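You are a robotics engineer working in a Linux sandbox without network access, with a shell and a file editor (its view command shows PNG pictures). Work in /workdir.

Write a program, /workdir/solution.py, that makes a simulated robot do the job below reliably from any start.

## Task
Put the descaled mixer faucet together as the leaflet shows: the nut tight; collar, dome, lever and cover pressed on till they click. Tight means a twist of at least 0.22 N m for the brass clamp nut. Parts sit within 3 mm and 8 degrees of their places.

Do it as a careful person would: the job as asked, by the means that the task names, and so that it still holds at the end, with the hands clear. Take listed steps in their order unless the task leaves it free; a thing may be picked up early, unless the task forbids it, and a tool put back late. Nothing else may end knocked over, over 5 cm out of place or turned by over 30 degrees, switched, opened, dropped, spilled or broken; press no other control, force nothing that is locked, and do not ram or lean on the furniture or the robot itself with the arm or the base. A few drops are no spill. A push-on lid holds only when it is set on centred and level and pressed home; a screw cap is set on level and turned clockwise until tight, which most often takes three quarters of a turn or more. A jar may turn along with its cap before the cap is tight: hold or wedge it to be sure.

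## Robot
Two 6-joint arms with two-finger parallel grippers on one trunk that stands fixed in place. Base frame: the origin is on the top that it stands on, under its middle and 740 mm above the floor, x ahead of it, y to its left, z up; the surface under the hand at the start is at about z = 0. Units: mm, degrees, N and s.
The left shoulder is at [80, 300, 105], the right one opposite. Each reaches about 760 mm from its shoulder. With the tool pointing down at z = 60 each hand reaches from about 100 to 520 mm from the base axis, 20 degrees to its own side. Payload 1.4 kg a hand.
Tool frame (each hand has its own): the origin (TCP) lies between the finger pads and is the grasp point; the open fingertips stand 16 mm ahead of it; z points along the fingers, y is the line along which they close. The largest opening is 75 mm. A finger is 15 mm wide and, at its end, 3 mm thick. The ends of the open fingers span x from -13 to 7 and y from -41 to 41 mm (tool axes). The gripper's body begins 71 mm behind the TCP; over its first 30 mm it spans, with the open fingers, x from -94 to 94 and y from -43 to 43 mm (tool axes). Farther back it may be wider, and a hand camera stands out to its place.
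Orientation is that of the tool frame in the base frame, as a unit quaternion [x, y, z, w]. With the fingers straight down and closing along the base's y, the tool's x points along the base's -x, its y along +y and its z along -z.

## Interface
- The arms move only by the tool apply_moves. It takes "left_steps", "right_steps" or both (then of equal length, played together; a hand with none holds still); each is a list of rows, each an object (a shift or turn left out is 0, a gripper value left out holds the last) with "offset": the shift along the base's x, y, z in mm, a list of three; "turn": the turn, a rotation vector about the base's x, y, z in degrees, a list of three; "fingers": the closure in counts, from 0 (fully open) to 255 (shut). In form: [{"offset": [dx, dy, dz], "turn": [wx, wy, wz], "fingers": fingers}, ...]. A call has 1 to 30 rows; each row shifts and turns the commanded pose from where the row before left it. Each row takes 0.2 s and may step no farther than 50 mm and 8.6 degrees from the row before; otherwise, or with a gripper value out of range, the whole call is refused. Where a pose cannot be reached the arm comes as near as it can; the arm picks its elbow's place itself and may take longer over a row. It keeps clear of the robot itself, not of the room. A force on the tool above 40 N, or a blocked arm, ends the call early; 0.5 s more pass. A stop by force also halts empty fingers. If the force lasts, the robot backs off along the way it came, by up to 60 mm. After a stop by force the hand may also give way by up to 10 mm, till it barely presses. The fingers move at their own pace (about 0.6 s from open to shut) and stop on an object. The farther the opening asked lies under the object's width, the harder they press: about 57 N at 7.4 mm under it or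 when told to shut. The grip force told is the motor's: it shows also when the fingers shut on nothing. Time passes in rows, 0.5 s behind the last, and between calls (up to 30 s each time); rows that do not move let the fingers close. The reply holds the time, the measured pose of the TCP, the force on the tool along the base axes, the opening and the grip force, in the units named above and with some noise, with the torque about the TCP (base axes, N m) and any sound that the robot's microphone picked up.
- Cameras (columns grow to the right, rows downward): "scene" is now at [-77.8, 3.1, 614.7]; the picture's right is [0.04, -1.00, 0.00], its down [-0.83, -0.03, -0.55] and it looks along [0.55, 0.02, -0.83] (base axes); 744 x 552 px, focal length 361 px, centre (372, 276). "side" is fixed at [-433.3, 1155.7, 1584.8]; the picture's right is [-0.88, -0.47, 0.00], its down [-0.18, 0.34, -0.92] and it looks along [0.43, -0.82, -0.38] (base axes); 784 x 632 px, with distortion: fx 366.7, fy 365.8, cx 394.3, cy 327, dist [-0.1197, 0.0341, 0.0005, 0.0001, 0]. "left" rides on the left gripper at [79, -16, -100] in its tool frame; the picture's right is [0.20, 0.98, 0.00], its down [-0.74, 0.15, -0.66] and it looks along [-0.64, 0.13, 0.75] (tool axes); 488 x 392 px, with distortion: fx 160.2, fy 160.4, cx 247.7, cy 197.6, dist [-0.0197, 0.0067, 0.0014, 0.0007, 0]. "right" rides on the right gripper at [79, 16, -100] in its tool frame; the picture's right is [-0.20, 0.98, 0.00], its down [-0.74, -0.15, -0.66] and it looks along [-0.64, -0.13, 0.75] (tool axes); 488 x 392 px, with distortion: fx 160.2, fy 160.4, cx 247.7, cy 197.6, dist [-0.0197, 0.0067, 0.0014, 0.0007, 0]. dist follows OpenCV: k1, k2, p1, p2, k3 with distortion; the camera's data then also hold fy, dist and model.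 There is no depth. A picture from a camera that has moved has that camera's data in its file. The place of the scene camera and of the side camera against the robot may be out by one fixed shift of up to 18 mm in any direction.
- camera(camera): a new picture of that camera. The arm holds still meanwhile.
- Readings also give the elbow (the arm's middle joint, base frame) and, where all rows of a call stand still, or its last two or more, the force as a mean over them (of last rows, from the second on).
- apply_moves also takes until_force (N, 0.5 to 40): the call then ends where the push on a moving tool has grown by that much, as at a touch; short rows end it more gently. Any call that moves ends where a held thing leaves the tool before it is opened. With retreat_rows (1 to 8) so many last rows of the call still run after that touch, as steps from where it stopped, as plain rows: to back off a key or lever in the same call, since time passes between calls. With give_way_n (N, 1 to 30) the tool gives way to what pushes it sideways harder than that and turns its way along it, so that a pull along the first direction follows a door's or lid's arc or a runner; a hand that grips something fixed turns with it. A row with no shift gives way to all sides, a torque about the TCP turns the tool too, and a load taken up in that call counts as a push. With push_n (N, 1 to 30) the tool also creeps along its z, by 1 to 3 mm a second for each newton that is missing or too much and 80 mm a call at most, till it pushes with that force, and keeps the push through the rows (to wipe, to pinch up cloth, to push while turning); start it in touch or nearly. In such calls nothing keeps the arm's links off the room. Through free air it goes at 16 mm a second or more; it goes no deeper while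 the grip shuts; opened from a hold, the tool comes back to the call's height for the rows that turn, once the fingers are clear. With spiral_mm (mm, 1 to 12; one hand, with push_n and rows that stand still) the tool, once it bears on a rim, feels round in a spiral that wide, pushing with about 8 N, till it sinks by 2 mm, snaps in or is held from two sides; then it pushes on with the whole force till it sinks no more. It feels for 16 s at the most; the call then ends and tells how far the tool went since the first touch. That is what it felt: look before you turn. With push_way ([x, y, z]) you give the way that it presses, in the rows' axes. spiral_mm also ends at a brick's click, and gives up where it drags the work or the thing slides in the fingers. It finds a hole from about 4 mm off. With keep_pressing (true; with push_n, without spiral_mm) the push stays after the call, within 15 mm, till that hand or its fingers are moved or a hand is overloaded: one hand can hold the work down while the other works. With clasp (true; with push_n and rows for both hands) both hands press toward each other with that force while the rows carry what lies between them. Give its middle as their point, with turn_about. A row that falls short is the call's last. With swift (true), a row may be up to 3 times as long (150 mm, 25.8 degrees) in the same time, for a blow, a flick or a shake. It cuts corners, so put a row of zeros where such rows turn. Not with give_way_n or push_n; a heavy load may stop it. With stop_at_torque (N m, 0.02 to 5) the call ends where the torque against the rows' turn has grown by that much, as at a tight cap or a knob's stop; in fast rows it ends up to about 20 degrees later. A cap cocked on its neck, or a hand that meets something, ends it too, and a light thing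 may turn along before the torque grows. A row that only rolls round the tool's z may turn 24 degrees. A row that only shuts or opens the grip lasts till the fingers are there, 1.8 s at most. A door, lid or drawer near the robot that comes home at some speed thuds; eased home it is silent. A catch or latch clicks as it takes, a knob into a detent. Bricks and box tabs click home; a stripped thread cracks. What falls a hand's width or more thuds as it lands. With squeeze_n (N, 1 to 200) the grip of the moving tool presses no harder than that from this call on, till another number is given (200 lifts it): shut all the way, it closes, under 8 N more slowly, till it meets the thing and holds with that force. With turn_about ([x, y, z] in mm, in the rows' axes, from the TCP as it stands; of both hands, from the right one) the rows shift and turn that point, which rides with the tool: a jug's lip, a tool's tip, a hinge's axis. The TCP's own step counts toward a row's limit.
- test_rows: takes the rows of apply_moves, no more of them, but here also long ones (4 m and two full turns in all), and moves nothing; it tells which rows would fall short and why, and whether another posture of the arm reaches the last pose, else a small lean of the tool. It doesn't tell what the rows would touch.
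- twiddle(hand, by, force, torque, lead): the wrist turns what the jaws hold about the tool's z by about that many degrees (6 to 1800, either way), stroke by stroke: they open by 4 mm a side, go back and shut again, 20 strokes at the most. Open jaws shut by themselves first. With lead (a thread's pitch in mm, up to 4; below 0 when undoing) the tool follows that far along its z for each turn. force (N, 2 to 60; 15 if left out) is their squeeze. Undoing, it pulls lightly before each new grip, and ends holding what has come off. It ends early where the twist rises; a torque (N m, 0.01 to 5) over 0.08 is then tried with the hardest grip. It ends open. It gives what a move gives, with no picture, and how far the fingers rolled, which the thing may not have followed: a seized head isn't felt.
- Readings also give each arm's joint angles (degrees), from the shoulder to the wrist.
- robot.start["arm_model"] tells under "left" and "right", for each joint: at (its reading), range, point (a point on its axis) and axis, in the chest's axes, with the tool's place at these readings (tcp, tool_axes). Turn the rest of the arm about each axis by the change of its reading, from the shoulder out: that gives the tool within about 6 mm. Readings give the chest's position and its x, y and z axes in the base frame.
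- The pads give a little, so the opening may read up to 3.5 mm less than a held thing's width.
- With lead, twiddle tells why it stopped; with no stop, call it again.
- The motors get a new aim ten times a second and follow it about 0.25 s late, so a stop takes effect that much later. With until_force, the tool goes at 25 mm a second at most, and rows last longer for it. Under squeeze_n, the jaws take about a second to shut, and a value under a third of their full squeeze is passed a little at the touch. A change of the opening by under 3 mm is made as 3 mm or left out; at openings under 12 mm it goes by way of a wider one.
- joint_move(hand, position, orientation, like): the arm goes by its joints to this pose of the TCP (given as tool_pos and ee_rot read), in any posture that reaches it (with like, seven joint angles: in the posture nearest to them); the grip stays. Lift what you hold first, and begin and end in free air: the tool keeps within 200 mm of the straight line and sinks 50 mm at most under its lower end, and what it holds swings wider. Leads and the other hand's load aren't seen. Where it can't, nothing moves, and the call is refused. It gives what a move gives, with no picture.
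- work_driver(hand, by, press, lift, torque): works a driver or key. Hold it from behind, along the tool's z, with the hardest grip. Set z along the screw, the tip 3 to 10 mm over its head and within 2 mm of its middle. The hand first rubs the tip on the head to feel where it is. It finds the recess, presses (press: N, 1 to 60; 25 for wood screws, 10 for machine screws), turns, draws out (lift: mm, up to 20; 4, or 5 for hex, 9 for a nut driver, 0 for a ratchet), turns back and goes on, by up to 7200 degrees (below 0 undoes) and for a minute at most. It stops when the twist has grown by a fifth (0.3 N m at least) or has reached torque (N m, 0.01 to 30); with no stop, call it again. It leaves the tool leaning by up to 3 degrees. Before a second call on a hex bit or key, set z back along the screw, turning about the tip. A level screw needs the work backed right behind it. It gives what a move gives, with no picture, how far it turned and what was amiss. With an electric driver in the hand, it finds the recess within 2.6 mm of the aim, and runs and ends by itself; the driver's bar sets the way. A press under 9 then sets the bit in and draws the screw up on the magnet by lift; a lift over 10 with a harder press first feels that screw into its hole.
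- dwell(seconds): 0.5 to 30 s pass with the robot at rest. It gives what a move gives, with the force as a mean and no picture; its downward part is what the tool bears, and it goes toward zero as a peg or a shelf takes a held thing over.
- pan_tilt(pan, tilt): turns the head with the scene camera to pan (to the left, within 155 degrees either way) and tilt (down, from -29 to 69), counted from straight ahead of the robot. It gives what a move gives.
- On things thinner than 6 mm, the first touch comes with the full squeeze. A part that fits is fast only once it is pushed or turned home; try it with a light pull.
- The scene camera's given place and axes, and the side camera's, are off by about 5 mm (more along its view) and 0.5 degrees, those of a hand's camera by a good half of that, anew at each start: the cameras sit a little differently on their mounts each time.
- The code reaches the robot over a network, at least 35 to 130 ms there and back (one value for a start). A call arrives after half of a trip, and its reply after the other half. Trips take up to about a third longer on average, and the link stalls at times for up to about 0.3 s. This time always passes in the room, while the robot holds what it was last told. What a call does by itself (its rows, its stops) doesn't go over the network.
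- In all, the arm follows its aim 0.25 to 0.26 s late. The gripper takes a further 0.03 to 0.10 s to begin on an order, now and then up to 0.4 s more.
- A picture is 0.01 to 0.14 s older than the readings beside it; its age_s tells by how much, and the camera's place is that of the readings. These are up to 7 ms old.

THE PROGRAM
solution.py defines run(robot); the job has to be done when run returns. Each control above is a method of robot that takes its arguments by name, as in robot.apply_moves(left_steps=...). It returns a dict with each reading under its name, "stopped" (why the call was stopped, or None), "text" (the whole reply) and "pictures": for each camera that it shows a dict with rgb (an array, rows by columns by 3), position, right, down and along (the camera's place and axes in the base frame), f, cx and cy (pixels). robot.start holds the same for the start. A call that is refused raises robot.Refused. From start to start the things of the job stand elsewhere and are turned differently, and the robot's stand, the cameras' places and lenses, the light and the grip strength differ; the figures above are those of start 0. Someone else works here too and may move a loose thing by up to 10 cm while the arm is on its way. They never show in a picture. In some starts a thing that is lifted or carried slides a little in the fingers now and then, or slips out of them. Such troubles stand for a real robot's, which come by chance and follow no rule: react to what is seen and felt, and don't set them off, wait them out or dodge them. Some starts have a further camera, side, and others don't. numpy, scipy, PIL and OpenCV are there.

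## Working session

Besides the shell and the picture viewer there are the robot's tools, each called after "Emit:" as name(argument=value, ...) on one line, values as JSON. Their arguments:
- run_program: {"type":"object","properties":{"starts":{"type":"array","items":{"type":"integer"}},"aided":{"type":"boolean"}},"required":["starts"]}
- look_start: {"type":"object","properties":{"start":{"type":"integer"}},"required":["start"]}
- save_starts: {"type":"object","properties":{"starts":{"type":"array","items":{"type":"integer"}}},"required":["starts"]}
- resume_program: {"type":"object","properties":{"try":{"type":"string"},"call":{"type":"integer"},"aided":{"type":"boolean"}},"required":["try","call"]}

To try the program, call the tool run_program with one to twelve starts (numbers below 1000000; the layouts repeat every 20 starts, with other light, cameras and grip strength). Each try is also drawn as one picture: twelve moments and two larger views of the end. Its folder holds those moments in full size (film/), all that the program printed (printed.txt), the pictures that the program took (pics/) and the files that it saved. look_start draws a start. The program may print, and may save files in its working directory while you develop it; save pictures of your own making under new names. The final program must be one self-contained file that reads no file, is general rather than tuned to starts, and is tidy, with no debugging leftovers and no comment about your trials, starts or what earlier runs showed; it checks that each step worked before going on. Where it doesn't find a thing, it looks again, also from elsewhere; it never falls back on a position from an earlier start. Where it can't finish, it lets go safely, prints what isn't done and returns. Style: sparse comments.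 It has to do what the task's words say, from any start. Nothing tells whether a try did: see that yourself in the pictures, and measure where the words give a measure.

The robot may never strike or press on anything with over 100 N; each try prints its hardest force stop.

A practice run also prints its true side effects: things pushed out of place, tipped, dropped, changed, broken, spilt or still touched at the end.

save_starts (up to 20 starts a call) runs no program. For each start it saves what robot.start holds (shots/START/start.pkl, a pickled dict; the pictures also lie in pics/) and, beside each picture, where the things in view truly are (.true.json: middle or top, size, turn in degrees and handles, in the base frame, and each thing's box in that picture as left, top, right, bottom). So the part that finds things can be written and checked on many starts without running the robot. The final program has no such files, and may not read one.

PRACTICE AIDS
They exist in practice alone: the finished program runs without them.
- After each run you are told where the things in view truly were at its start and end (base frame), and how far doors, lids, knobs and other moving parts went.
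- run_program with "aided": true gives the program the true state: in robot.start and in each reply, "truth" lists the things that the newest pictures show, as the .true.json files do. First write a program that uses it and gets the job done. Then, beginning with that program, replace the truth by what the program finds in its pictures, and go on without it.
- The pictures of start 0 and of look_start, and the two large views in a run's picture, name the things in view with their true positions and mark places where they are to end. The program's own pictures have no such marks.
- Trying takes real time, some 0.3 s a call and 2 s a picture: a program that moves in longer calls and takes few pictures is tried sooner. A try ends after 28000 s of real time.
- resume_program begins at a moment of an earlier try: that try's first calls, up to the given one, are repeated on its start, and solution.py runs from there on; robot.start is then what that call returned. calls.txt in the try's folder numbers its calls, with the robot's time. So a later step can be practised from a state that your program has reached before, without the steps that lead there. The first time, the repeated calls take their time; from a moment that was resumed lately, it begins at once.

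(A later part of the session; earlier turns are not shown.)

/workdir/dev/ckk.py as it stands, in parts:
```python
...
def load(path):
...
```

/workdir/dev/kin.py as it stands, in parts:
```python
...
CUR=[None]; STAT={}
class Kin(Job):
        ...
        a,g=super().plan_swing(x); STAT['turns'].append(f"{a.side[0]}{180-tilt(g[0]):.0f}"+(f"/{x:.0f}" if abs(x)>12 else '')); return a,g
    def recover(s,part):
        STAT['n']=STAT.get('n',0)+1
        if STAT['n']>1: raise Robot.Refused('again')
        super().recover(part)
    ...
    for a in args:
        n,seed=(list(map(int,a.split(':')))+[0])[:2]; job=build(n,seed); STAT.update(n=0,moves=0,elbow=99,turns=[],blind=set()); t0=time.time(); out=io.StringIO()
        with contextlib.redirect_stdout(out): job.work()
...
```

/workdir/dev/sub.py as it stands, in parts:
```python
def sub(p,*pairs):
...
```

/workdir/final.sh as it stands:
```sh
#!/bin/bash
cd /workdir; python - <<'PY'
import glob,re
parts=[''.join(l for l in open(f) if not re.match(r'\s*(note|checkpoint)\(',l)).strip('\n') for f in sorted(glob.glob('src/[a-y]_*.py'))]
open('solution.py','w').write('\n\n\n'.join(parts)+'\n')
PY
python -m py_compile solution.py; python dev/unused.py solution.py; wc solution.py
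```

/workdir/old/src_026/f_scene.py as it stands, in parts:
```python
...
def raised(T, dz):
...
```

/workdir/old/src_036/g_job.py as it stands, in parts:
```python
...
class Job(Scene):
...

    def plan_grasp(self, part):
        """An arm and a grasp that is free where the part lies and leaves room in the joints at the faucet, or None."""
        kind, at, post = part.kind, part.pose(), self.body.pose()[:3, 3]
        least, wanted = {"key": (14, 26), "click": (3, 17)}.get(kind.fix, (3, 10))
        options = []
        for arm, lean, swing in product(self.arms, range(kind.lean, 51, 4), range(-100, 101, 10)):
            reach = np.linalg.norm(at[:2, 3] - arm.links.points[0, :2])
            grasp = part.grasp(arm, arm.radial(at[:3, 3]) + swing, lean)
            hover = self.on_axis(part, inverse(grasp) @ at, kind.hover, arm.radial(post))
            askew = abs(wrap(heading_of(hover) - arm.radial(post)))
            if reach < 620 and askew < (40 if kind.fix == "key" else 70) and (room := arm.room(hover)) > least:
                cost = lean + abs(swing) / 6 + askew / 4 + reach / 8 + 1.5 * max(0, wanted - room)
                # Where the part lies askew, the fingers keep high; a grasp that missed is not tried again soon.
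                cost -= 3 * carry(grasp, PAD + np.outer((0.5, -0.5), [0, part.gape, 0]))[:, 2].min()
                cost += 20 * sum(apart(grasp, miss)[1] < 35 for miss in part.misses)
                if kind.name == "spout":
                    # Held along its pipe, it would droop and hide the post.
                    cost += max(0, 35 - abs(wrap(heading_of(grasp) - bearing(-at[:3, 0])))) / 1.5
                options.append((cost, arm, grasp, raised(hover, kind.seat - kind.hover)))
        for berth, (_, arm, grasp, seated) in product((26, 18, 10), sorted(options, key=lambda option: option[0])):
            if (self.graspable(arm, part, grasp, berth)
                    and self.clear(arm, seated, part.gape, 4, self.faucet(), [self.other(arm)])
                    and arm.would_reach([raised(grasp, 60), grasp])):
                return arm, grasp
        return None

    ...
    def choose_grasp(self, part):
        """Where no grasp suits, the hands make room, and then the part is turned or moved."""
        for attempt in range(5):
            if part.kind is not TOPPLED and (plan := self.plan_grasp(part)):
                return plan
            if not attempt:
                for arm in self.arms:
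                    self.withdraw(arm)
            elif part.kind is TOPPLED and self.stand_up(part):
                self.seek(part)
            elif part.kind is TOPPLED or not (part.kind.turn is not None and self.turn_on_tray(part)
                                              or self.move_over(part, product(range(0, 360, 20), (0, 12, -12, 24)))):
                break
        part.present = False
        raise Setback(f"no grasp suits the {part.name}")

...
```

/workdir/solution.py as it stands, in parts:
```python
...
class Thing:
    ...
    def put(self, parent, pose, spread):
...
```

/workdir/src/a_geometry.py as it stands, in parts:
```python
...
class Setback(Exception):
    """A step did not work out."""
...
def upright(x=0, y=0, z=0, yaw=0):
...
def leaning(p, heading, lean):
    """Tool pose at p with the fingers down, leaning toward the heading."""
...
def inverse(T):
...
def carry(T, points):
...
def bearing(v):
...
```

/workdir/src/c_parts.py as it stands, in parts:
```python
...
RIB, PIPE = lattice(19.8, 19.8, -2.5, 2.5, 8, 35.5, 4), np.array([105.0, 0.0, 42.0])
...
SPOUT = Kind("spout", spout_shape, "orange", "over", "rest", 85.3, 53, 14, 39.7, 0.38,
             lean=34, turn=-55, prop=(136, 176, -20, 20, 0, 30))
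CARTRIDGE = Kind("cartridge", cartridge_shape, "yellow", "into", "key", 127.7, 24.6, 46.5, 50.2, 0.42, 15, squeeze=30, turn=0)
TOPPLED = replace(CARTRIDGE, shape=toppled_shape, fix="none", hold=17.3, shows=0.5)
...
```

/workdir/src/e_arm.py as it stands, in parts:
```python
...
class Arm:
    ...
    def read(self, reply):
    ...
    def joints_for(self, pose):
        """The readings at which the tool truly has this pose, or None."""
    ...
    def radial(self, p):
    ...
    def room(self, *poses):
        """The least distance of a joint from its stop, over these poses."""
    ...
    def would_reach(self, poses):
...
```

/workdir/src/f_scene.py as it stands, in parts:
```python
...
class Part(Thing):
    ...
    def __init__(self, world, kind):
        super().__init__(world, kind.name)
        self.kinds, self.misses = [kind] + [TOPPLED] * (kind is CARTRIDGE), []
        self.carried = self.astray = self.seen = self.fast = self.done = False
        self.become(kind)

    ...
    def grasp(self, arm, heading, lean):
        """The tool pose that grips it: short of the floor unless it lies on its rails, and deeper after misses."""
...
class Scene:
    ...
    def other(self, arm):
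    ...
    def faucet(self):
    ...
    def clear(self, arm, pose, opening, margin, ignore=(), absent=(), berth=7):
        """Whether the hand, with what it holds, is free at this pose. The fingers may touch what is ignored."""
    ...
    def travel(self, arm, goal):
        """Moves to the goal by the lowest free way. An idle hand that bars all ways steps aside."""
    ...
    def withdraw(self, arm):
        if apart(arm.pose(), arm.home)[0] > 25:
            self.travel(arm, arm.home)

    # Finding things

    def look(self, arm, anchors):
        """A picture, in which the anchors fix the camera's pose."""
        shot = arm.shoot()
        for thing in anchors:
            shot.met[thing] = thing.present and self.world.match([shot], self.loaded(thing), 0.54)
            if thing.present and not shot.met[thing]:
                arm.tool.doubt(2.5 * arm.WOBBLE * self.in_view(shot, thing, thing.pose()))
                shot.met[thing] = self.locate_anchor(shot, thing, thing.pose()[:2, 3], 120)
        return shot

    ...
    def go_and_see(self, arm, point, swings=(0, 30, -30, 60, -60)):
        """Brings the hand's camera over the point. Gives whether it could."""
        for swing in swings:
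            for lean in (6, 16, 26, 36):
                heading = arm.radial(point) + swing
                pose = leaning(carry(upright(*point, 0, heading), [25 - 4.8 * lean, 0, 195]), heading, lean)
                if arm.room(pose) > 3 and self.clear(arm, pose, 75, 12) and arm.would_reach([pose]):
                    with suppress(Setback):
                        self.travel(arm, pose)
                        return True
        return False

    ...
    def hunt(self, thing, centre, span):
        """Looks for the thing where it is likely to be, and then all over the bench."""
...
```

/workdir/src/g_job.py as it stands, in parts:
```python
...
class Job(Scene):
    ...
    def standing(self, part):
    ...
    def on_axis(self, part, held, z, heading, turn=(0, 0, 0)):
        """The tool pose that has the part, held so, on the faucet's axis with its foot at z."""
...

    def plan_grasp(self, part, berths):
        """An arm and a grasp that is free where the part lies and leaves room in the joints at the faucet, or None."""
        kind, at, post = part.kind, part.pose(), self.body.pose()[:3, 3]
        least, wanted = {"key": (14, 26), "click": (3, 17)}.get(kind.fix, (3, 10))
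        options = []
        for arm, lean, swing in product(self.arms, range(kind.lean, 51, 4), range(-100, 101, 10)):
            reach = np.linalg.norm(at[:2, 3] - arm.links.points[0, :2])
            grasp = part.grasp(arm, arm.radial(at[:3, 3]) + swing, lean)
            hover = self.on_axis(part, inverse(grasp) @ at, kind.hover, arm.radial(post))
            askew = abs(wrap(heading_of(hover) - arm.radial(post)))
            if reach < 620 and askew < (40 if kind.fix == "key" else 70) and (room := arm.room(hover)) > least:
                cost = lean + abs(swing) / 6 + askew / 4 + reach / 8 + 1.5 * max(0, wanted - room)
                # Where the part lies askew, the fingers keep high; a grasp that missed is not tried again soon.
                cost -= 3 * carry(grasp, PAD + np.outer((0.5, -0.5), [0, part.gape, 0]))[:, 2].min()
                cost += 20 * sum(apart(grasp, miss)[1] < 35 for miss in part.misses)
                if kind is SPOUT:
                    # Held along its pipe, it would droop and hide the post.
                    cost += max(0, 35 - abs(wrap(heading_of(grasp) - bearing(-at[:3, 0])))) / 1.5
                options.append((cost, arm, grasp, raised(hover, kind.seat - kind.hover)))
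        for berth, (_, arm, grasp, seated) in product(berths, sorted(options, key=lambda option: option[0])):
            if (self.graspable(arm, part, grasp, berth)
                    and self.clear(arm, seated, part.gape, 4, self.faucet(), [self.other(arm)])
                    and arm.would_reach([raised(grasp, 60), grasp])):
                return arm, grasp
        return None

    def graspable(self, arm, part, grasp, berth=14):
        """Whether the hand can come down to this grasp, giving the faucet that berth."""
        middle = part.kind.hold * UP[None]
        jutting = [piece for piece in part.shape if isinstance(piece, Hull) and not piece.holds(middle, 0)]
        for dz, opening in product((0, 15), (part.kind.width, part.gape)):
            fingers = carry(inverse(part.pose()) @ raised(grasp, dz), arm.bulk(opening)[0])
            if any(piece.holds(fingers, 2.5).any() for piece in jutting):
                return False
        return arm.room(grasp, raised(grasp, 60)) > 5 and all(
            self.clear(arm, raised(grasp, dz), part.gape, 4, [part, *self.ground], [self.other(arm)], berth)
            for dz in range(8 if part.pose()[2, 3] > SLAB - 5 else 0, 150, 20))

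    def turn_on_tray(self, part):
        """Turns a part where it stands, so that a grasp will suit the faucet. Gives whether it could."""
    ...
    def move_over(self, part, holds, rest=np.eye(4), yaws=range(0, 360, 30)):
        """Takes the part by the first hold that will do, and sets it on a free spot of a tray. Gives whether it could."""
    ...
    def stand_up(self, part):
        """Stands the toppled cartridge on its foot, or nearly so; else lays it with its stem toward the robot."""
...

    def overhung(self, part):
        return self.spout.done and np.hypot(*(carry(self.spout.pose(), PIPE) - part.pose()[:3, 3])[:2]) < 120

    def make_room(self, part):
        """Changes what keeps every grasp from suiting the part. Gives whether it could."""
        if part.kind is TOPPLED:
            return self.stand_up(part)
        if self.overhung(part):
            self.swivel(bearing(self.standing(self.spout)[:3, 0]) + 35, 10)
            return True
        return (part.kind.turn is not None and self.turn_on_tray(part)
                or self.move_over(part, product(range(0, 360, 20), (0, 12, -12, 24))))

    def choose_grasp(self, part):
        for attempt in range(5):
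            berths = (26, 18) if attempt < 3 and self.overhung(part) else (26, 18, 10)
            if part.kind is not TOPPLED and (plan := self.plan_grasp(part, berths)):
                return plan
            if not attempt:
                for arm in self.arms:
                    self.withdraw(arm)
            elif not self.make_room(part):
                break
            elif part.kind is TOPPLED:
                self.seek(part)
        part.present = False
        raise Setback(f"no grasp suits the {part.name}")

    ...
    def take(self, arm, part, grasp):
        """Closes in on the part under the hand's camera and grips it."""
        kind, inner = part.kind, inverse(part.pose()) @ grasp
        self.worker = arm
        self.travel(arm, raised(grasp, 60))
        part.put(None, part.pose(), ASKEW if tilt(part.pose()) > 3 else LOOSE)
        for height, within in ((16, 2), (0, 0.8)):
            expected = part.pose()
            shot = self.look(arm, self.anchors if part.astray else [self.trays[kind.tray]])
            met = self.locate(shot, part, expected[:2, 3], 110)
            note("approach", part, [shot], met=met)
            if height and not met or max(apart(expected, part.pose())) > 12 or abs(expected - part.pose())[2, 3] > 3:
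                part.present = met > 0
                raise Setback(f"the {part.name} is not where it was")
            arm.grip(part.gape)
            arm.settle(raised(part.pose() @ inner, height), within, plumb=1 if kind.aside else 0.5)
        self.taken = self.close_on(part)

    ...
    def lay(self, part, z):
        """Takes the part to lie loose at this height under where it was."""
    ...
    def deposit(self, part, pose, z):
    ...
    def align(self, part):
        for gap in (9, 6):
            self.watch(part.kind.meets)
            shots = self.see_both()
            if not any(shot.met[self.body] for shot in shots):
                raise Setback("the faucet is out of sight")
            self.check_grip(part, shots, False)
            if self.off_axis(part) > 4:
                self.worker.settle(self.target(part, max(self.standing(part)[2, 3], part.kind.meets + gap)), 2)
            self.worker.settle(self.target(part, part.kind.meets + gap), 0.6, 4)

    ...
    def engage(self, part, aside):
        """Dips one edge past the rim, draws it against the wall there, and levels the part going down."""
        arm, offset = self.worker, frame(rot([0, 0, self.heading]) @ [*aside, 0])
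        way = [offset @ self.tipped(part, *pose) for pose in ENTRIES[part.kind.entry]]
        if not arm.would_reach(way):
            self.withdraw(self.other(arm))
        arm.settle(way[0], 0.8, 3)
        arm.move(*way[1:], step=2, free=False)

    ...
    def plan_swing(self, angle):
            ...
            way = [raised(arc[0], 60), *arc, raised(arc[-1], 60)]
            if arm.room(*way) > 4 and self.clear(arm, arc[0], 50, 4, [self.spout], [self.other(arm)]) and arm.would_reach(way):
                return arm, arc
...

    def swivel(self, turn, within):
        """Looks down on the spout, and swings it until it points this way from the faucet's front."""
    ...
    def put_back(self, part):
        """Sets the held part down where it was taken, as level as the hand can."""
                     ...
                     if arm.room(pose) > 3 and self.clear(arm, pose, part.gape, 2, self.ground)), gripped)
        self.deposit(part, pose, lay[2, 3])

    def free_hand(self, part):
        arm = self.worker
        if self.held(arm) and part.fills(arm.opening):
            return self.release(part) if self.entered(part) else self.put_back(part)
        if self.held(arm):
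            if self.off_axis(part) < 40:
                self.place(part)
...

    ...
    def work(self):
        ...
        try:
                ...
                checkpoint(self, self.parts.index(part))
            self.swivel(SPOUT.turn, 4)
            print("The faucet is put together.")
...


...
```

View /tmp/a.png

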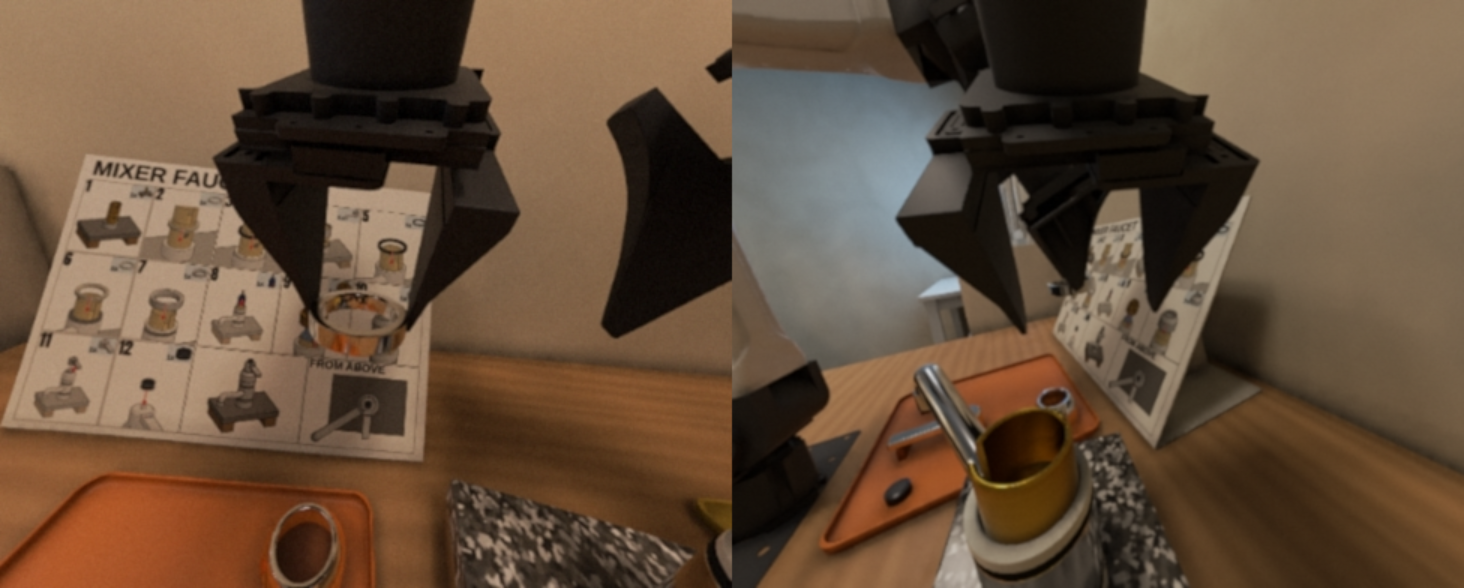

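```bash
cd /workdir; tail -qn1 runs/037_start*/log.txt | tr '\n' ';'; echo; cp -r src old/src_037; cat dev/sub.py; sed -n 540,560p runs/037_start322/log.txt | cut -c1-200; grep -n -E "swivel|swung|SETBACK" runs/037_start322/log.txt | cut -c1-220 | tail -12
```

```text
wall 3155 cpu 134;wall 2750 cpu 126;wall 7862 cpu 496;wall 3167 cpu 171;wall 3020 cpu 125;wall 2807 cpu 129;wall 2831 cpu 157;wall 2619 cpu 172;wall 2282 cpu 211;wall 4058 cpu 1353;wall 2932 cpu 118;wall 3347 cpu 128;
def sub(p,*pairs):
    s=open(p).read()
    for a,b in pairs:
        if isinstance(a,tuple):
            i=s.index(a[0]); j=s.index(a[1],i); s=s[:i]+b+s[j:]
        else:
            assert s.count(a)==1,(p,a,s.count(a)); s=s.replace(a,b)
    open(p,'w').write(s)
42:[168] swivel spou on [ 0.2 -0.2 85.4] t0.7 y-55.6 TRUE [ 0 -1 81] t2 y-56 | body.72 | body.73 #29 met=0.57
136:[543] swivel spou on [-0.   1.1 85.1] t1.7 y-55.0 TRUE [-1 -1 81] t1 y-55 | body.67 | body.62 #72 met=0.63
138:[554] swung spou on [-0.   1.1 85.1] t1.7 y-55.0 arm=left opening=20.6 miss=30.0 force=[ 2.9 10.5 -0.1]
141:[562] swivel spou on [ 0.1  1.  84.9] t1.6 y-25.1 TRUE [ 0 -1 81] t1 y-27 | body.65 | body.60 #73 met=0.59
183:[718] swivel spou on [ 0.2  0.5 84.9] t1.3 y-25.8 TRUE [ 0 -1 81] t1 y-27 | body.64 | body.55 #97 met=0.62
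```

```bash
cd /workdir; tail -8 runs/037_start322/log.txt | cut -c1-330; grep -n -B1 -A3 "held up" runs/037_start320/log.txt | cut -c1-300 | head -20; grep -n "def \|PIPE" src/c_parts.py | head -30; sed -n 70,129p src/c_parts.py | cut -c1-170
```

```text
[707] pressed n=12 z=223.6 force=14.4
[713] released cove on [ -0.4   0.1 209.2] t0.0 y-30.6 TRUE [ -1   0 209] t0 y-31 | body.61 | body.54 #96 met=0.78 fast=1 lean=14.2
CHECKPOINT 10 call 713 cpu 127
[718] swivel spou on [ 0.2  0.5 84.9] t1.3 y-25.8 TRUE [ 0 -1 81] t1 y-27 | body.64 | body.55 #97 met=0.62
    apply_moves stopped: None | the left forearm leant on something, up to 8 N
    apply_moves stopped: None | the left forearm leant on something, up to 12 N
    apply_moves stopped: None | the left forearm leant on something, up to 12 N
wall 2807 cpu 129
100-    apply_moves stopped: None | right hand out of reach, approached as far as the arm can: row 1 (row 1: the arm would meet the robot's body; short by 13.0 mm and 0.0 degrees)
101:[410] SETBACK the right hand is held up
102-[424] plan cart at [ 257.4 -271.1    3.9] t0.0 y116.0 arm=right heading=-1.7 lean=30.0 post=36.9 room=23.6
103-[427] approach cart at [ 257.5 -271.7    3.9] t0.0 y116.2 TRUE [ 265 -269    4] t0 y116 | body.56 yell.57 #58 met=0.65
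104-[430] approach cart at [ 257.5 -271.5    3.9] t0.0 y116.2 TRUE [ 265 -269    4] t0 y116 | body.00 yell.51 #59 met=0.63
7:RIB, PIPE = lattice(19.8, 19.8, -2.5, 2.5, 8, 35.5, 4), np.array([105.0, 0.0, 42.0])
10:def body_shape(_=None):
17:def glide_shape(level=ANY):
21:def seal_shape(_=None):
25:def spout_shape(level=ANY):
31:def collar_shape(level=ANY):
35:def cartridge_shape(_=None):
41:def toppled_shape(_=None):
47:def nut_shape(_=None):
52:def dome_shape(level=ANY):
57:def lever_shape(level=ANY):
63:def cover_shape(_=None):
67:def tray_shape(look):
71:def leaflet_shape():
126:def finger(sections, y, **options):

def leaflet_shape():
    """The room that the leaflet's stand takes up behind the orange tray."""
    return [Hull(box(175, 380, -235, 260, 0, 30) + box(335, 380, -235, 260, 30, 270))]


@dataclass(frozen=True)
class Kind:
    name: str
    shape: Callable
    tray: str
    entry: str                # its way over the rim
    fix: str                  # how it is made fast
    seat: float               # height of its foot at the end
    width: float              # between the pads
    hold: float               # height of the pads over its foot
    top: float                # height of its upper face
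    shows: float              # the least share of its outline that counts as seen
    straddle: float = 44.5    # the opening at which the fingertips stand on that face
    meets: float = 159        # height of its foot where it first meets the faucet
    hover: float = 173        # height of its foot clear over the faucet
    lies: float = TRAY        # height of its foot on the tray
    aside: float = 0          # from its axis to the pads
    lean: int = 26            # the hand's least lean, which keeps the wrist off its stop over the faucet
    squeeze: float = 200
    turn: float = None        # its direction from the faucet's front, if that matters
    prop: tuple = None        # the block that props it on the tray


GLIDE = Kind("white glide ring", glide_shape, "yellow", "plain", "slide", 75.3, 53, 2.5, 5, 0.6, lies=12, squeeze=25)
SEAL = Kind("black seal ring", seal_shape, "yellow", "hook", "drop", 80.3, 4.8, 8.8, 5, 0.6, lies=12, squeeze=15, aside=24.3)
SPOUT = Kind("spout", spout_shape, "orange", "over", "rest", 85.3, 53, 14, 39.7, 0.38,
             lean=34, turn=-55, prop=(136, 176, -20, 20, 0, 30))
CARTRIDGE = Kind("cartridge", cartridge_shape, "yellow", "into", "key", 127.7, 24.6, 46.5, 50.2, 0.42, 15, squeeze=30, turn=0)
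TOPPLED = replace(CARTRIDGE, shape=toppled_shape, fix="none", hold=17.3, shows=0.5)
STEPS = [
    GLIDE,
    SEAL,
    SPOUT,
    replace(SEAL, seat=125.3),
    replace(GLIDE, seat=130.3),
    Kind("collar", collar_shape, "yellow", "over", "click", 136, 55, 10, 12, 0.42),
    CARTRIDGE,
    Kind("nut", nut_shape, "yellow", "plain", "screw", 149, 48, 13, 28, 0.5, hover=211),
    Kind("dome", dome_shape, "orange", "over", "click", 148, 55, 11.5, 34, 0.38, 36, 168.4, 211),
    Kind("lever", lever_shape, "orange", "plain", "click", 183, 38, 11.5, 26.2, 0.38, 19, 200.3, 214,
         turn=0, prop=(66, 84, -12, 12, 0, 16)),
    Kind("cover", cover_shape, "orange", "on", "click", 209.2, 22, 9.3, 9.8, 0.6, 12, 215, 230),
]

# Cross-sections of a finger in the tool frame: z, x from, x to, thickness.
FINGERTIP = [(14.5, -5.15, 5.7, 2.8), (-4, -20.9, 6.2, 5.85)]
FINGER = [(15.5, -4.5, 5.7, 2.5), (-4, -21, 6.2, 6), (-52, -60, 10, 25), (-71, -72, 12, 20)]
PAD, TIP = np.array([0.0, 0.0, 10.0]), np.array([5.0, 0.0, 15.5])


def finger(sections, y, **options):
    return Hull([(x, y + np.sign(y) * d, z) for z, x0, x1, depth in sections for x in (x0, x1) for d in (0, depth)], **options)
```

```bash
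cd /workdir; python - <<'E'
import sys; sys.path.insert(0,'dev')
from sub import sub
sub('src/f_scene.py',
("self.kinds, self.misses = [kind] + [TOPPLED] * (kind is CARTRIDGE), []",
 "self.kinds = [kind] + [TOPPLED] * (kind is CARTRIDGE)\n        # The grasps that missed it, and the arms that had to put it back.\n        self.misses, self.put_back_by = [], []"),
("""            self.travel(arm, arm.home)
""","""            self.travel(arm, arm.home)

    def reaches(self, arm, poses):
        \"\"\"Whether the arm reaches the poses, if need be once the other has stepped aside.\"\"\"
        if arm.would_reach(poses):
            return True
        self.withdraw(self.other(arm))
        return arm.would_reach(poses)
"""),
("""        \"\"\"A picture, in which the anchors fix the camera's pose.\"\"\"""",
 """        \"\"\"A picture, in which the anchors fix the camera's pose. The faucet is sought anew only in views of its own.\"\"\""""),
("if thing.present and not shot.met[thing]:\n", "if thing.present and not shot.met[thing] and (thing is not self.body or len(anchors) == 1):\n"),
(("        for swing in swings:\n            for lean in (6","        return False\n\n    def find"),
"""        for height, swing, lean in product((195, 145) if self.body.present else (195,), swings, (6, 16, 26, 36)):
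            heading = arm.radial(point) + swing
            pose = leaning(carry(upright(*point, 0, heading), [25 - lean * height / 40, 0, height]), heading, lean)
            if arm.room(pose) > 3 and self.clear(arm, pose, 75, 12) and arm.would_reach([pose]):
                with suppress(Setback):
                    self.travel(arm, pose)
                    return True
"""))
sub('src/g_job.py',
("def plan_grasp(self, part, berths):","def plan_grasp(self, part):"),
("""            reach = np.linalg.norm(at[:2, 3] - arm.links.points[0, :2])
""","""            reach, stretch = (np.linalg.norm(point[:2] - arm.links.points[0, :2]) for point in (at[:3, 3], post))
"""),
("""+ reach / 8 + 1.5 * max(0, wanted - room)
""","""+ reach / 8 + 1.5 * max(0, wanted - room)
                cost += max(0, stretch - 450) / 2 + 12 * part.put_back_by.count(arm)
"""),
("product(berths, sorted","product((26, 18, 10), sorted"),
("""                    and arm.would_reach([raised(grasp, 60), grasp])):
                return arm, grasp""","""                    and self.reaches(arm, [raised(grasp, 60), grasp])):
                return arm, grasp"""),
(("    def overhung(self, part):","    def choose_grasp"),
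'''    def make_room(self, part):
        """Changes what keeps every grasp from suiting the part. Gives whether it could."""
        if part.kind is TOPPLED:
            return self.stand_up(part)
        if part.kind.turn is not None and self.turn_on_tray(part):
            return True
        if self.move_over(part, product(range(0, 360, 20), (0, 12, -12, 24))):
            return True
        overhung = self.spout.done and np.hypot(*(carry(self.spout.pose(), PIPE) - part.pose()[:3, 3])[:2]) < 120
        if overhung:
            self.swivel(bearing(self.standing(self.spout)[:3, 0]) + 35, 10)
        return overhung

'''),
("""            berths = (26, 18) if attempt < 3 and self.overhung(part) else (26, 18, 10)
""",""),
("self.plan_grasp(part, berths)","self.plan_grasp(part)"),
("""                raise Setback("the faucet is out of sight")""",
"""                self.put_back(part)
                self.hunt(self.body, self.body.pose()[:2, 3], 250)
                raise Setback("the faucet was out of sight")"""),
("""        if not arm.would_reach(way):
            self.withdraw(self.other(arm))
""","""        self.reaches(arm, way)
"""),
("[self.spout], [self.other(arm)]) and arm.would_reach(way):","[self.spout], [self.other(arm)]) and self.reaches(arm, way):"),
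("""        self.deposit(part, pose, lay[2, 3])
""","""        self.deposit(part, pose, lay[2, 3])
        part.put_back_by.append(arm)
"""),
("self.swivel(SPOUT.turn, 4)","self.swivel(SPOUT.turn, 5.5)"),
)
E
sed -i 's/    def recover(s,part):/    def plan_grasp(s,part):\n        p=super().plan_grasp(part)\n        if p: STAT.setdefault("plans",[]).append(f"{p[0].side[0]}{180-tilt(p[1]):.0f}")\n        return p\n    def recover(s,part):/; s/STAT.update(n=0,moves=0,elbow=99,turns=\[\],blind=set()); t0/STAT.update(n=0,moves=0,elbow=99,turns=[],blind=set(),plans=[]); t0/; s/STAT\[.turns.\],STAT\[.blind.\] or/" ".join(STAT["plans"]),STAT["turns"],STAT["blind"] or/' dev/kin.py
export OMP_NUM_THREADS=1; (python dev/kin.py 3 5:1 9:1 0 1 2 4 5 6 7 > /tmp/k1.txt 2>&1 &) ; python dev/kin.py 5:4 9:2 3:1 18:1 8 9 10 11 12 > /tmp/k2.txt 2>&1; sleep 5; cat /tmp/k1.txt /tmp/k2.txt | cut -c1-260
```

```text
3 [ 302. -145.] -5 27s elbow 31 r42 r26 l34 r26 r26 r26 r34 r26 r26 r30 l42 ['l28', 'cartridge']  OK
5:1 [379.  70.] -20 23s elbow 23 r42 r30 l34 r30 r30 r30 r38 r34 l46 l30 l34 ['l28', 'cartridge']  OK
9:1 [301.  38.] -30 59s elbow 52 r42 r26 l34 r26 r26 r26 r34 r26 l26 l30 l30 ['l28', 'cartridge', 'over cover', 'l28/30', 'l36/-40']  OK
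0 [335.  11.] -25 19s elbow 52 r42 r26 l34 r26 r26 r26 r34 r26 l30 l30 l46 ['l28', 'cartridge']  OK
1 [387. -27.] 10 16s elbow 47 r42 r26 l34 r26 r26 r26 r34 r26 l34 l42 l46 ['l28', 'cartridge']  OK
2 [400. -20.] 12 17s elbow 48 r42 r26 l34 r26 r26 r26 r42 r30 l34 l42 l46 ['l28']  OK
4 [357. -53.] 8 17s elbow 50 r42 r26 l34 r26 r26 r26 r34 r26 l34 l42 l38 ['l28', 'cartridge']  OK
5 [301.  66.] -12 17s elbow 40 r42 r26 l34 r26 r26 r26 r34 r30 l26 l30 l38 ['l28', 'cartridge']  OK
6 [318.  37.] -5 18s elbow 48 r42 r26 l34 r26 r26 r26 r34 r26 l30 l30 l38 ['l28', 'cartridge']  OK
5:4 [253.  82.] -20 32s elbow 47 r42 r26 l34 r26 r26 r26 r34 r30 l26 l30 l46 ['l28', 'cartridge']  OK
9:2 [301.  32.] -20 37s elbow 55 r42 r26 l34 r26 r26 r26 r34 r26 l30 l30 l30 ['l28', 'cartridge', 'over cover', 'l28/30', 'l36/-40']  OK
3:1 [272. -96.] -1 36s elbow 46 r42 r26 l34 r26 r26 r26 r34 r26 l34 l42 l34 ['l28', 'cartridge', 'over cover', 'l28/30', 'l36/-40']  OK
18:1 [467.  42.] -17 24s elbow 18 r42 r38 l34 r38 r38 r38 r46 r42 l38 l38 l38 ['l36', 'cartridge', 'over dome', 'l28/30', 'l36/-40']  OK
8 [307.  65.] 21 19s elbow 48 r42 r26 l34 r26 r26 r26 r38 r30 l26 l26 l30 ['l28', 'cartridge']  OK
9 [350.   3.] -24 18s elbow 50 r42 r26 l34 r26 r26 r26 r34 r26 l30 l30 l46 ['l28', 'cartridge']  OK
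10 [376.  -4.] 5 14s elbow 52 r42 r26 l34 r26 r26 r26 r42 r30 l30 l38 l34 ['l28']  OK
11 [347. -35.] 18 16s elbow 49 r42 r26 l34 r26 r26 r26 r34 r26 l34 l42 l34 ['l28', 'cartridge']  OK
12 [354.  -3.] 9 19s elbow 51 r42 r26 l34 r26 r26 r26 r34 r26 l30 l38 l34 ['l28', 'cartridge']  OK
```

```bash
cd /workdir; sed -n 329,364p runs/037_start283/log.txt | cut -c1-200; sed -n 164,200p runs/037_start323/log.txt | cut -c1-200; cat > /tmp/t4.py <<'E'
exec(open('/workdir/dev/ckk.py').read())
job=load('037_start283/ck_9.pkl'); part=job.parts[10]; CUR[0]=part
arm=job.arms[0]; post=job.body.pose()[:3,3]; at=part.pose()
for lean in range(18,51,4):
    g=part.grasp(arm,arm.radial(at[:3,3]),lean); H=job.on_axis(part,inverse(g)@at,230,arm.radial(post))
    print(lean,arm.joints_for(H),round(arm.room(H),1),[s for s in range(-100,101,20) if job.graspable(arm,part,part.grasp(arm,arm.radial(at[:3,3])+s,lean),10)], job.clear(arm,raised(H,-21),part.gape,4,job.faucet(),[job.arms[1]]))
E
OMP_NUM_THREADS=1 python /tmp/t4.py
```

```text
[1566] plan cove at [230.6  48.4   4.1] t0.0 y-180.0 arm=left heading=-65.8 lean=46.0 post=-60.7 room=36.7
[1569] approach cove at [230.7  49.    4.1] t0.0 y-180.0 TRUE [228  44   4] t0 y-180 | body.56 yell.56 oran.65 #199 met=0.95
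[1572] approach cove at [230.1  48.9   3.9] t0.0 y-180.0 TRUE [228  44   4] t0 y-180 | body.52 oran.61 #200 met=0.74
[1579] gripped cove at [230.1  48.9   3.9] t0.0 y-180.0 opening=20.8
[1581] lifted cove at [229.7  51.3  64.6] t0.5 y179.7 palm [ 0  0 -1][ 0 -1  0] TRUE [226  49  64] t1 y-179 | #201 met=0.53 opening=20.8
CHECKPOINT 10a call 1583 cpu 367
[1585] align cove on [  2.9   0.1 232.2] t2.6 y8.1 palm [ 1  0 -5][ 0 -3  0] TRUE [  4  -1 232] t1 y11 | body.66 | body.50 #202 met=0.9 opening=20.8
[1592] align cove on [  1.3   0.1 222.6] t0.3 y8.5 palm [ 1  0 -5][ 0 -3  0] TRUE [  2   0 222] t3 y12 | body.65 | body.51 #203 met=0.9 opening=20.8
[1604] pressed n=5 z=222.1 force=4.2
[1605] pressed n=12 z=218.7 force=7.3
[1606] pressed n=18 z=213.9 force=15.7
    apply_moves stopped: stopped in row 5 (left hand): the arm was blocked (hand on something outside); the commanded pose is now the measured one | stopped in row 5 (left hand): the arm was blocked (
[1609] pressed n=24 z=222.8 force=4.2
    apply_moves stopped: stopped in row 8 (left hand): the arm was blocked (hand on something outside); the commanded pose is now the measured one | stopped in row 8 (left hand): the arm was blocked (
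[1610] pressed n=29 z=222.0 force=4.8
[1611] BLOCKED cove on [ -0.3   1.8 208.9] t1.0 y8.7
[1621] align cove on [  0.2   1.9 222.5] t1.0 y8.1 palm [ 1  0 -5][ 0 -3  1] TRUE [  1   2 222] t3 y12 | body.65 | body.50 #204 met=0.89 opening=20.8
[1628] align cove on [  2.4   2.8 227.7] t0.7 y8.5 palm [ 1  0 -5][ 0 -3  0] TRUE [  3   2 227] t2 y11 | body.67 | body.50 #205 met=0.85 opening=20.8
[1642] pressed n=5 z=221.1 force=4.3
[1643] pressed n=12 z=217.9 force=13.8
[1644] pressed n=18 z=209.1 force=17.1
    apply_moves stopped: stopped in row 5 (left hand): the arm was blocked (hand on something outside); the commanded pose is now the measured one | stopped in row 5 (left hand): the arm was blocked (
[1647] pressed n=24 z=222.2 force=6.2
    apply_moves stopped: stopped in row 8 (left hand): the arm was blocked (hand on something outside); the commanded pose is now the measured one | stopped in row 8 (left hand): the arm was blocked (
[1648] pressed n=29 z=222.0 force=6.0
[1649] BLOCKED cove on [  0.5   1.8 208.5] t0.7 y8.1
[1656] align cove on [  0.1  -0.7 225.4] t0.7 y8.0 palm [ 1  0 -5][ 0 -3  1] TRUE [  0  -1 225] t3 y11 | body.67 | body.49 #206 met=0.86 opening=20.8
[1663] align cove on [  1.1  -0.5 220.1] t0.6 y8.1 palm [ 1  0 -5][ 0 -3  1] TRUE [  1  -1 219] t3 y12 | body.66 | body.50 #207 met=0.87 opening=20.8
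[1672] pressed n=5 z=224.2 force=-1.3
[1673] pressed n=12 z=218.8 force=12.3
[1674] pressed n=18 z=214.7 force=14.7
    apply_moves stopped: stopped in row 5 (left hand): the arm was blocked (hand on something outside); the commanded pose is now the measured one | stopped in row 5 (left hand): the arm was blocked (
[1677] pressed n=24 z=222.5 force=4.7
    apply_moves stopped: stopped in row 8 (left hand): the arm was blocked (hand on something outside); the commanded pose is now the measured one | stopped in row 8 (left hand): the arm was blocked (
[1678] pressed n=29 z=221.8 force=6.6
[1679] BLOCKED cove on [ -1.5   0.3 208.9] t2.7 y8.3
[738] plan cove at [226.8  47.4   4. ] t0.0 y-180.0 arm=left heading=-66.6 lean=42.0 post=-60.4 room=26.4
[744] approach cove at [229.1  48.6   4. ] t0.0 y-180.0 TRUE [228  42   4] t0 y-180 | oran.58 #87 met=0.93
[748] approach cove at [228.9  48.6   4. ] t0.0 y180.0 TRUE [228  42   4] t0 y-180 | oran.60 #88 met=0.77
[751] gripped cove at [228.9  48.6   4. ] t0.0 y180.0 opening=20.9
[753] lifted cove at [229.7  50.9  62.6] t1.2 y-179.8 palm [0 0 0][0 1 0] TRUE [228  44  63] t0 y-180 | #89 met=0.42 opening=20.9
CHECKPOINT 10a call 755 cpu 139
[757] align cove on [  3.5  -0.5 235.6] t1.3 y8.0 palm [-1  0 -1][0 1 0] TRUE [  3  -1 235] t1 y10 | body.66 | body.59 #90 met=0.89 opening=20.9
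[764] align cove on [  0.6  -0.4 218.9] t0.4 y8.9 palm [-1  0 -1][0 0 0] TRUE [  0   0 218] t1 y11 | body.64 | body.59 #91 met=0.81 opening=20.9
[777] pressed n=5 z=222.9 force=5.3
[778] pressed n=12 z=220.0 force=15.0
    apply_moves stopped: None | heard: snap
[779] pressed n=18 z=215.5 force=22.7
    apply_moves stopped: None | heard: pop
[780] BLOCKED cove on [  0.4   0.3 210.9] t0.7 y9.1
[783] align cove on [  1.8  -1.5 224.3] t0.7 y9.1 palm [ 0  0 -1][0 0 0] TRUE [  2  -1 224] t1 y11 | body.64 | body.59 #92 met=0.9 opening=20.9
[790] align cove on [  1.1  -0.  221.5] t0.2 y8.9 palm [ 0  0 -1][0 0 0] TRUE [  1   0 221] t1 y11 | body.64 | body.58 #93 met=0.91 opening=20.9
[802] pressed n=5 z=222.3 force=6.9
[803] pressed n=12 z=219.2 force=12.9
    apply_moves stopped: None | heard: snap
[804] pressed n=18 z=214.5 force=20.1
    apply_moves stopped: None | heard: pop
[805] BLOCKED cove on [  0.5   0.1 209.5] t0.4 y8.9
[808] align cove on [  0.8  -0.1 227.4] t0.8 y8.9 palm [-1  0 -1][0 0 0] TRUE [  1  -1 227] t1 y11 | body.64 | body.59 #94 met=0.86 opening=20.9
[815] align cove on [ -0.1   0.7 227.2] t0.6 y9.1 palm [ 0  0 -1][0 0 0] TRUE [ -1   1 227] t0 y11 | body.67 | body.59 #95 met=0.91 opening=20.9
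[823] pressed n=5 z=227.1 force=6.0
    apply_moves stopped: None | heard: snap
[824] pressed n=12 z=220.2 force=14.7
[830] released cove on [  0.3  -0.  208.5] t0.1 y8.7 TRUE [  0   0 209] t0 y11 | body.67 | body.59 #96 met=0.77 fast=1 lean=214.7
[830] INJECT swing
[835] swivel spou on [ 0.7  0.5 84.9] t0.8 y-56.2 TRUE [ 0 -1 81] t1 y-55 | body.61 | body.62 #97 met=0.69
[842] swung spou on [ 0.7  0.5 84.9] t0.8 y-56.2 arm=left opening=20.6 miss=-7.8 force=[-5.9  6.6 -0.9]
[850] swivel spou on [ 0.6  0.4 84.8] t0.7 y-63.4 TRUE [ 1 -1 81] t1 y-63 | body.62 | body.61 #98 met=0.66
CHECKPOINT 10 call 850 cpu 153
[855] swivel spou on [ 0.6  0.4 84.8] t0.7 y-63.4 TRUE [ 1 -1 81] t1 y-63 | body.62 | body.62 #99 met=0.67
[862] swung spou on [ 0.6  0.4 84.8] t0.7 y-63.4 arm=left opening=20.6 miss=8.4 force=[ 1.9 -0.2 -5.2]
[870] swivel spou on [ 0.6  0.4 84.8] t0.7 y-55.4 TRUE [ 0 -1 81] t1 y-54 | body.62 | body.61 #100 met=0.7
wall 2831 cpu 157
18 [31.1  4.2 70.1 90.1 89.4 -1.5] -2.1 [] True
22 [31.1 -0.  75.3 85.2 89.4 -1.4] 2.8 [] True
26 [31.1 -4.2 80.4 80.3 89.4 -1.4] 7.7 [] True
30 [31.1 -8.3 85.3 75.4 89.4 -1.4] 12.6 [] True
34 [ 31.1 -12.3  90.2  70.6  89.4  -1.4] 17.4 [] True
38 [ 31.1 -16.2  94.9  65.8  89.4  -1.4] 22.2 [] True
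42 [ 31.1 -20.1  99.6  61.   89.4  -1.4] 27.0 [] True
46 [ 31.1 -23.9 104.2  56.1  89.4  -1.3] 31.9 [] True
50 [ 31.1 -27.7 108.8  51.3  89.4  -1.3] 36.7 [] True
```

```bash
cd /workdir; python - <<'E'
import sys; sys.path.insert(0,'dev')
from sub import sub
sub('src/f_scene.py',
('''    def reaches(self, arm, poses):
        """Whether the arm reaches the poses, if need be once the other has stepped aside."""''',
'''    def make_way(self, arm, poses):
        """Has the idle hand step aside if the arm falls short of the poses. Gives whether it then reaches them."""'''))
s=open('src/g_job.py').read().replace('self.reaches(','self.make_way('); open('src/g_job.py','w').write(s)
sub('src/g_job.py',
("""        self.travel(arm, raised(grasp, 60))
        part.put(None""","""        self.travel(arm, raised(grasp, 60))
        self.make_way(arm, [grasp])
        part.put(None"""))
E
export OMP_NUM_THREADS=1; (python dev/kin.py 13 14 15 16 > /tmp/k1.txt 2>&1 &) ; python dev/kin.py 17 18 19 3 > /tmp/k2.txt 2>&1; sleep 3; cat /tmp/k1.txt /tmp/k2.txt | cut -c1-200; ./final.sh; awk 'length>130' solution.py | wc -l
```

```text
13 [377.  14.] -21 14s elbow 45 r42 r26 l34 r26 r26 r26 r38 r30 l30 l34 l42 ['l28', 'cartridge']  OK
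14 [348.  -3.] -17 17s elbow 53 r42 r26 l34 r26 r26 r26 r34 r26 l30 l30 l46 ['l28', 'cartridge']  OK
15 [368. -43.] 19 17s elbow 42 r42 r26 l34 r26 r26 r26 r38 r26 l34 l42 l38 ['l28']  OK
16 [356.  11.] 9 16s elbow 46 r42 r26 l34 r26 r26 r26 r34 r30 l30 l34 l42 ['l28', 'cartridge']  OK
17 [361. -31.] 6 17s elbow 51 r42 r26 l34 r26 r26 r26 r34 r26 l34 l38 l42 ['l28', 'cartridge']  OK
18 [378.   5.] -13 16s elbow 51 r42 r26 l34 r26 r26 r26 r38 r30 l30 l34 l42 ['l28', 'cartridge']  OK
19 [ 320. -138.] 5 23s elbow 34 r42 r26 l34 r26 r26 r26 r34 r26 r26 r30 l42 ['l28', 'cartridge']  OK
3 [ 302. -145.] -5 25s elbow 31 r42 r26 l34 r26 r26 r26 r34 r26 r26 r30 l42 ['l28', 'cartridge']  OK
unused local edges {'eye'}
never read: []
undefined: set()
long lines: []
 1845 10926 90922 solution.py
0
```

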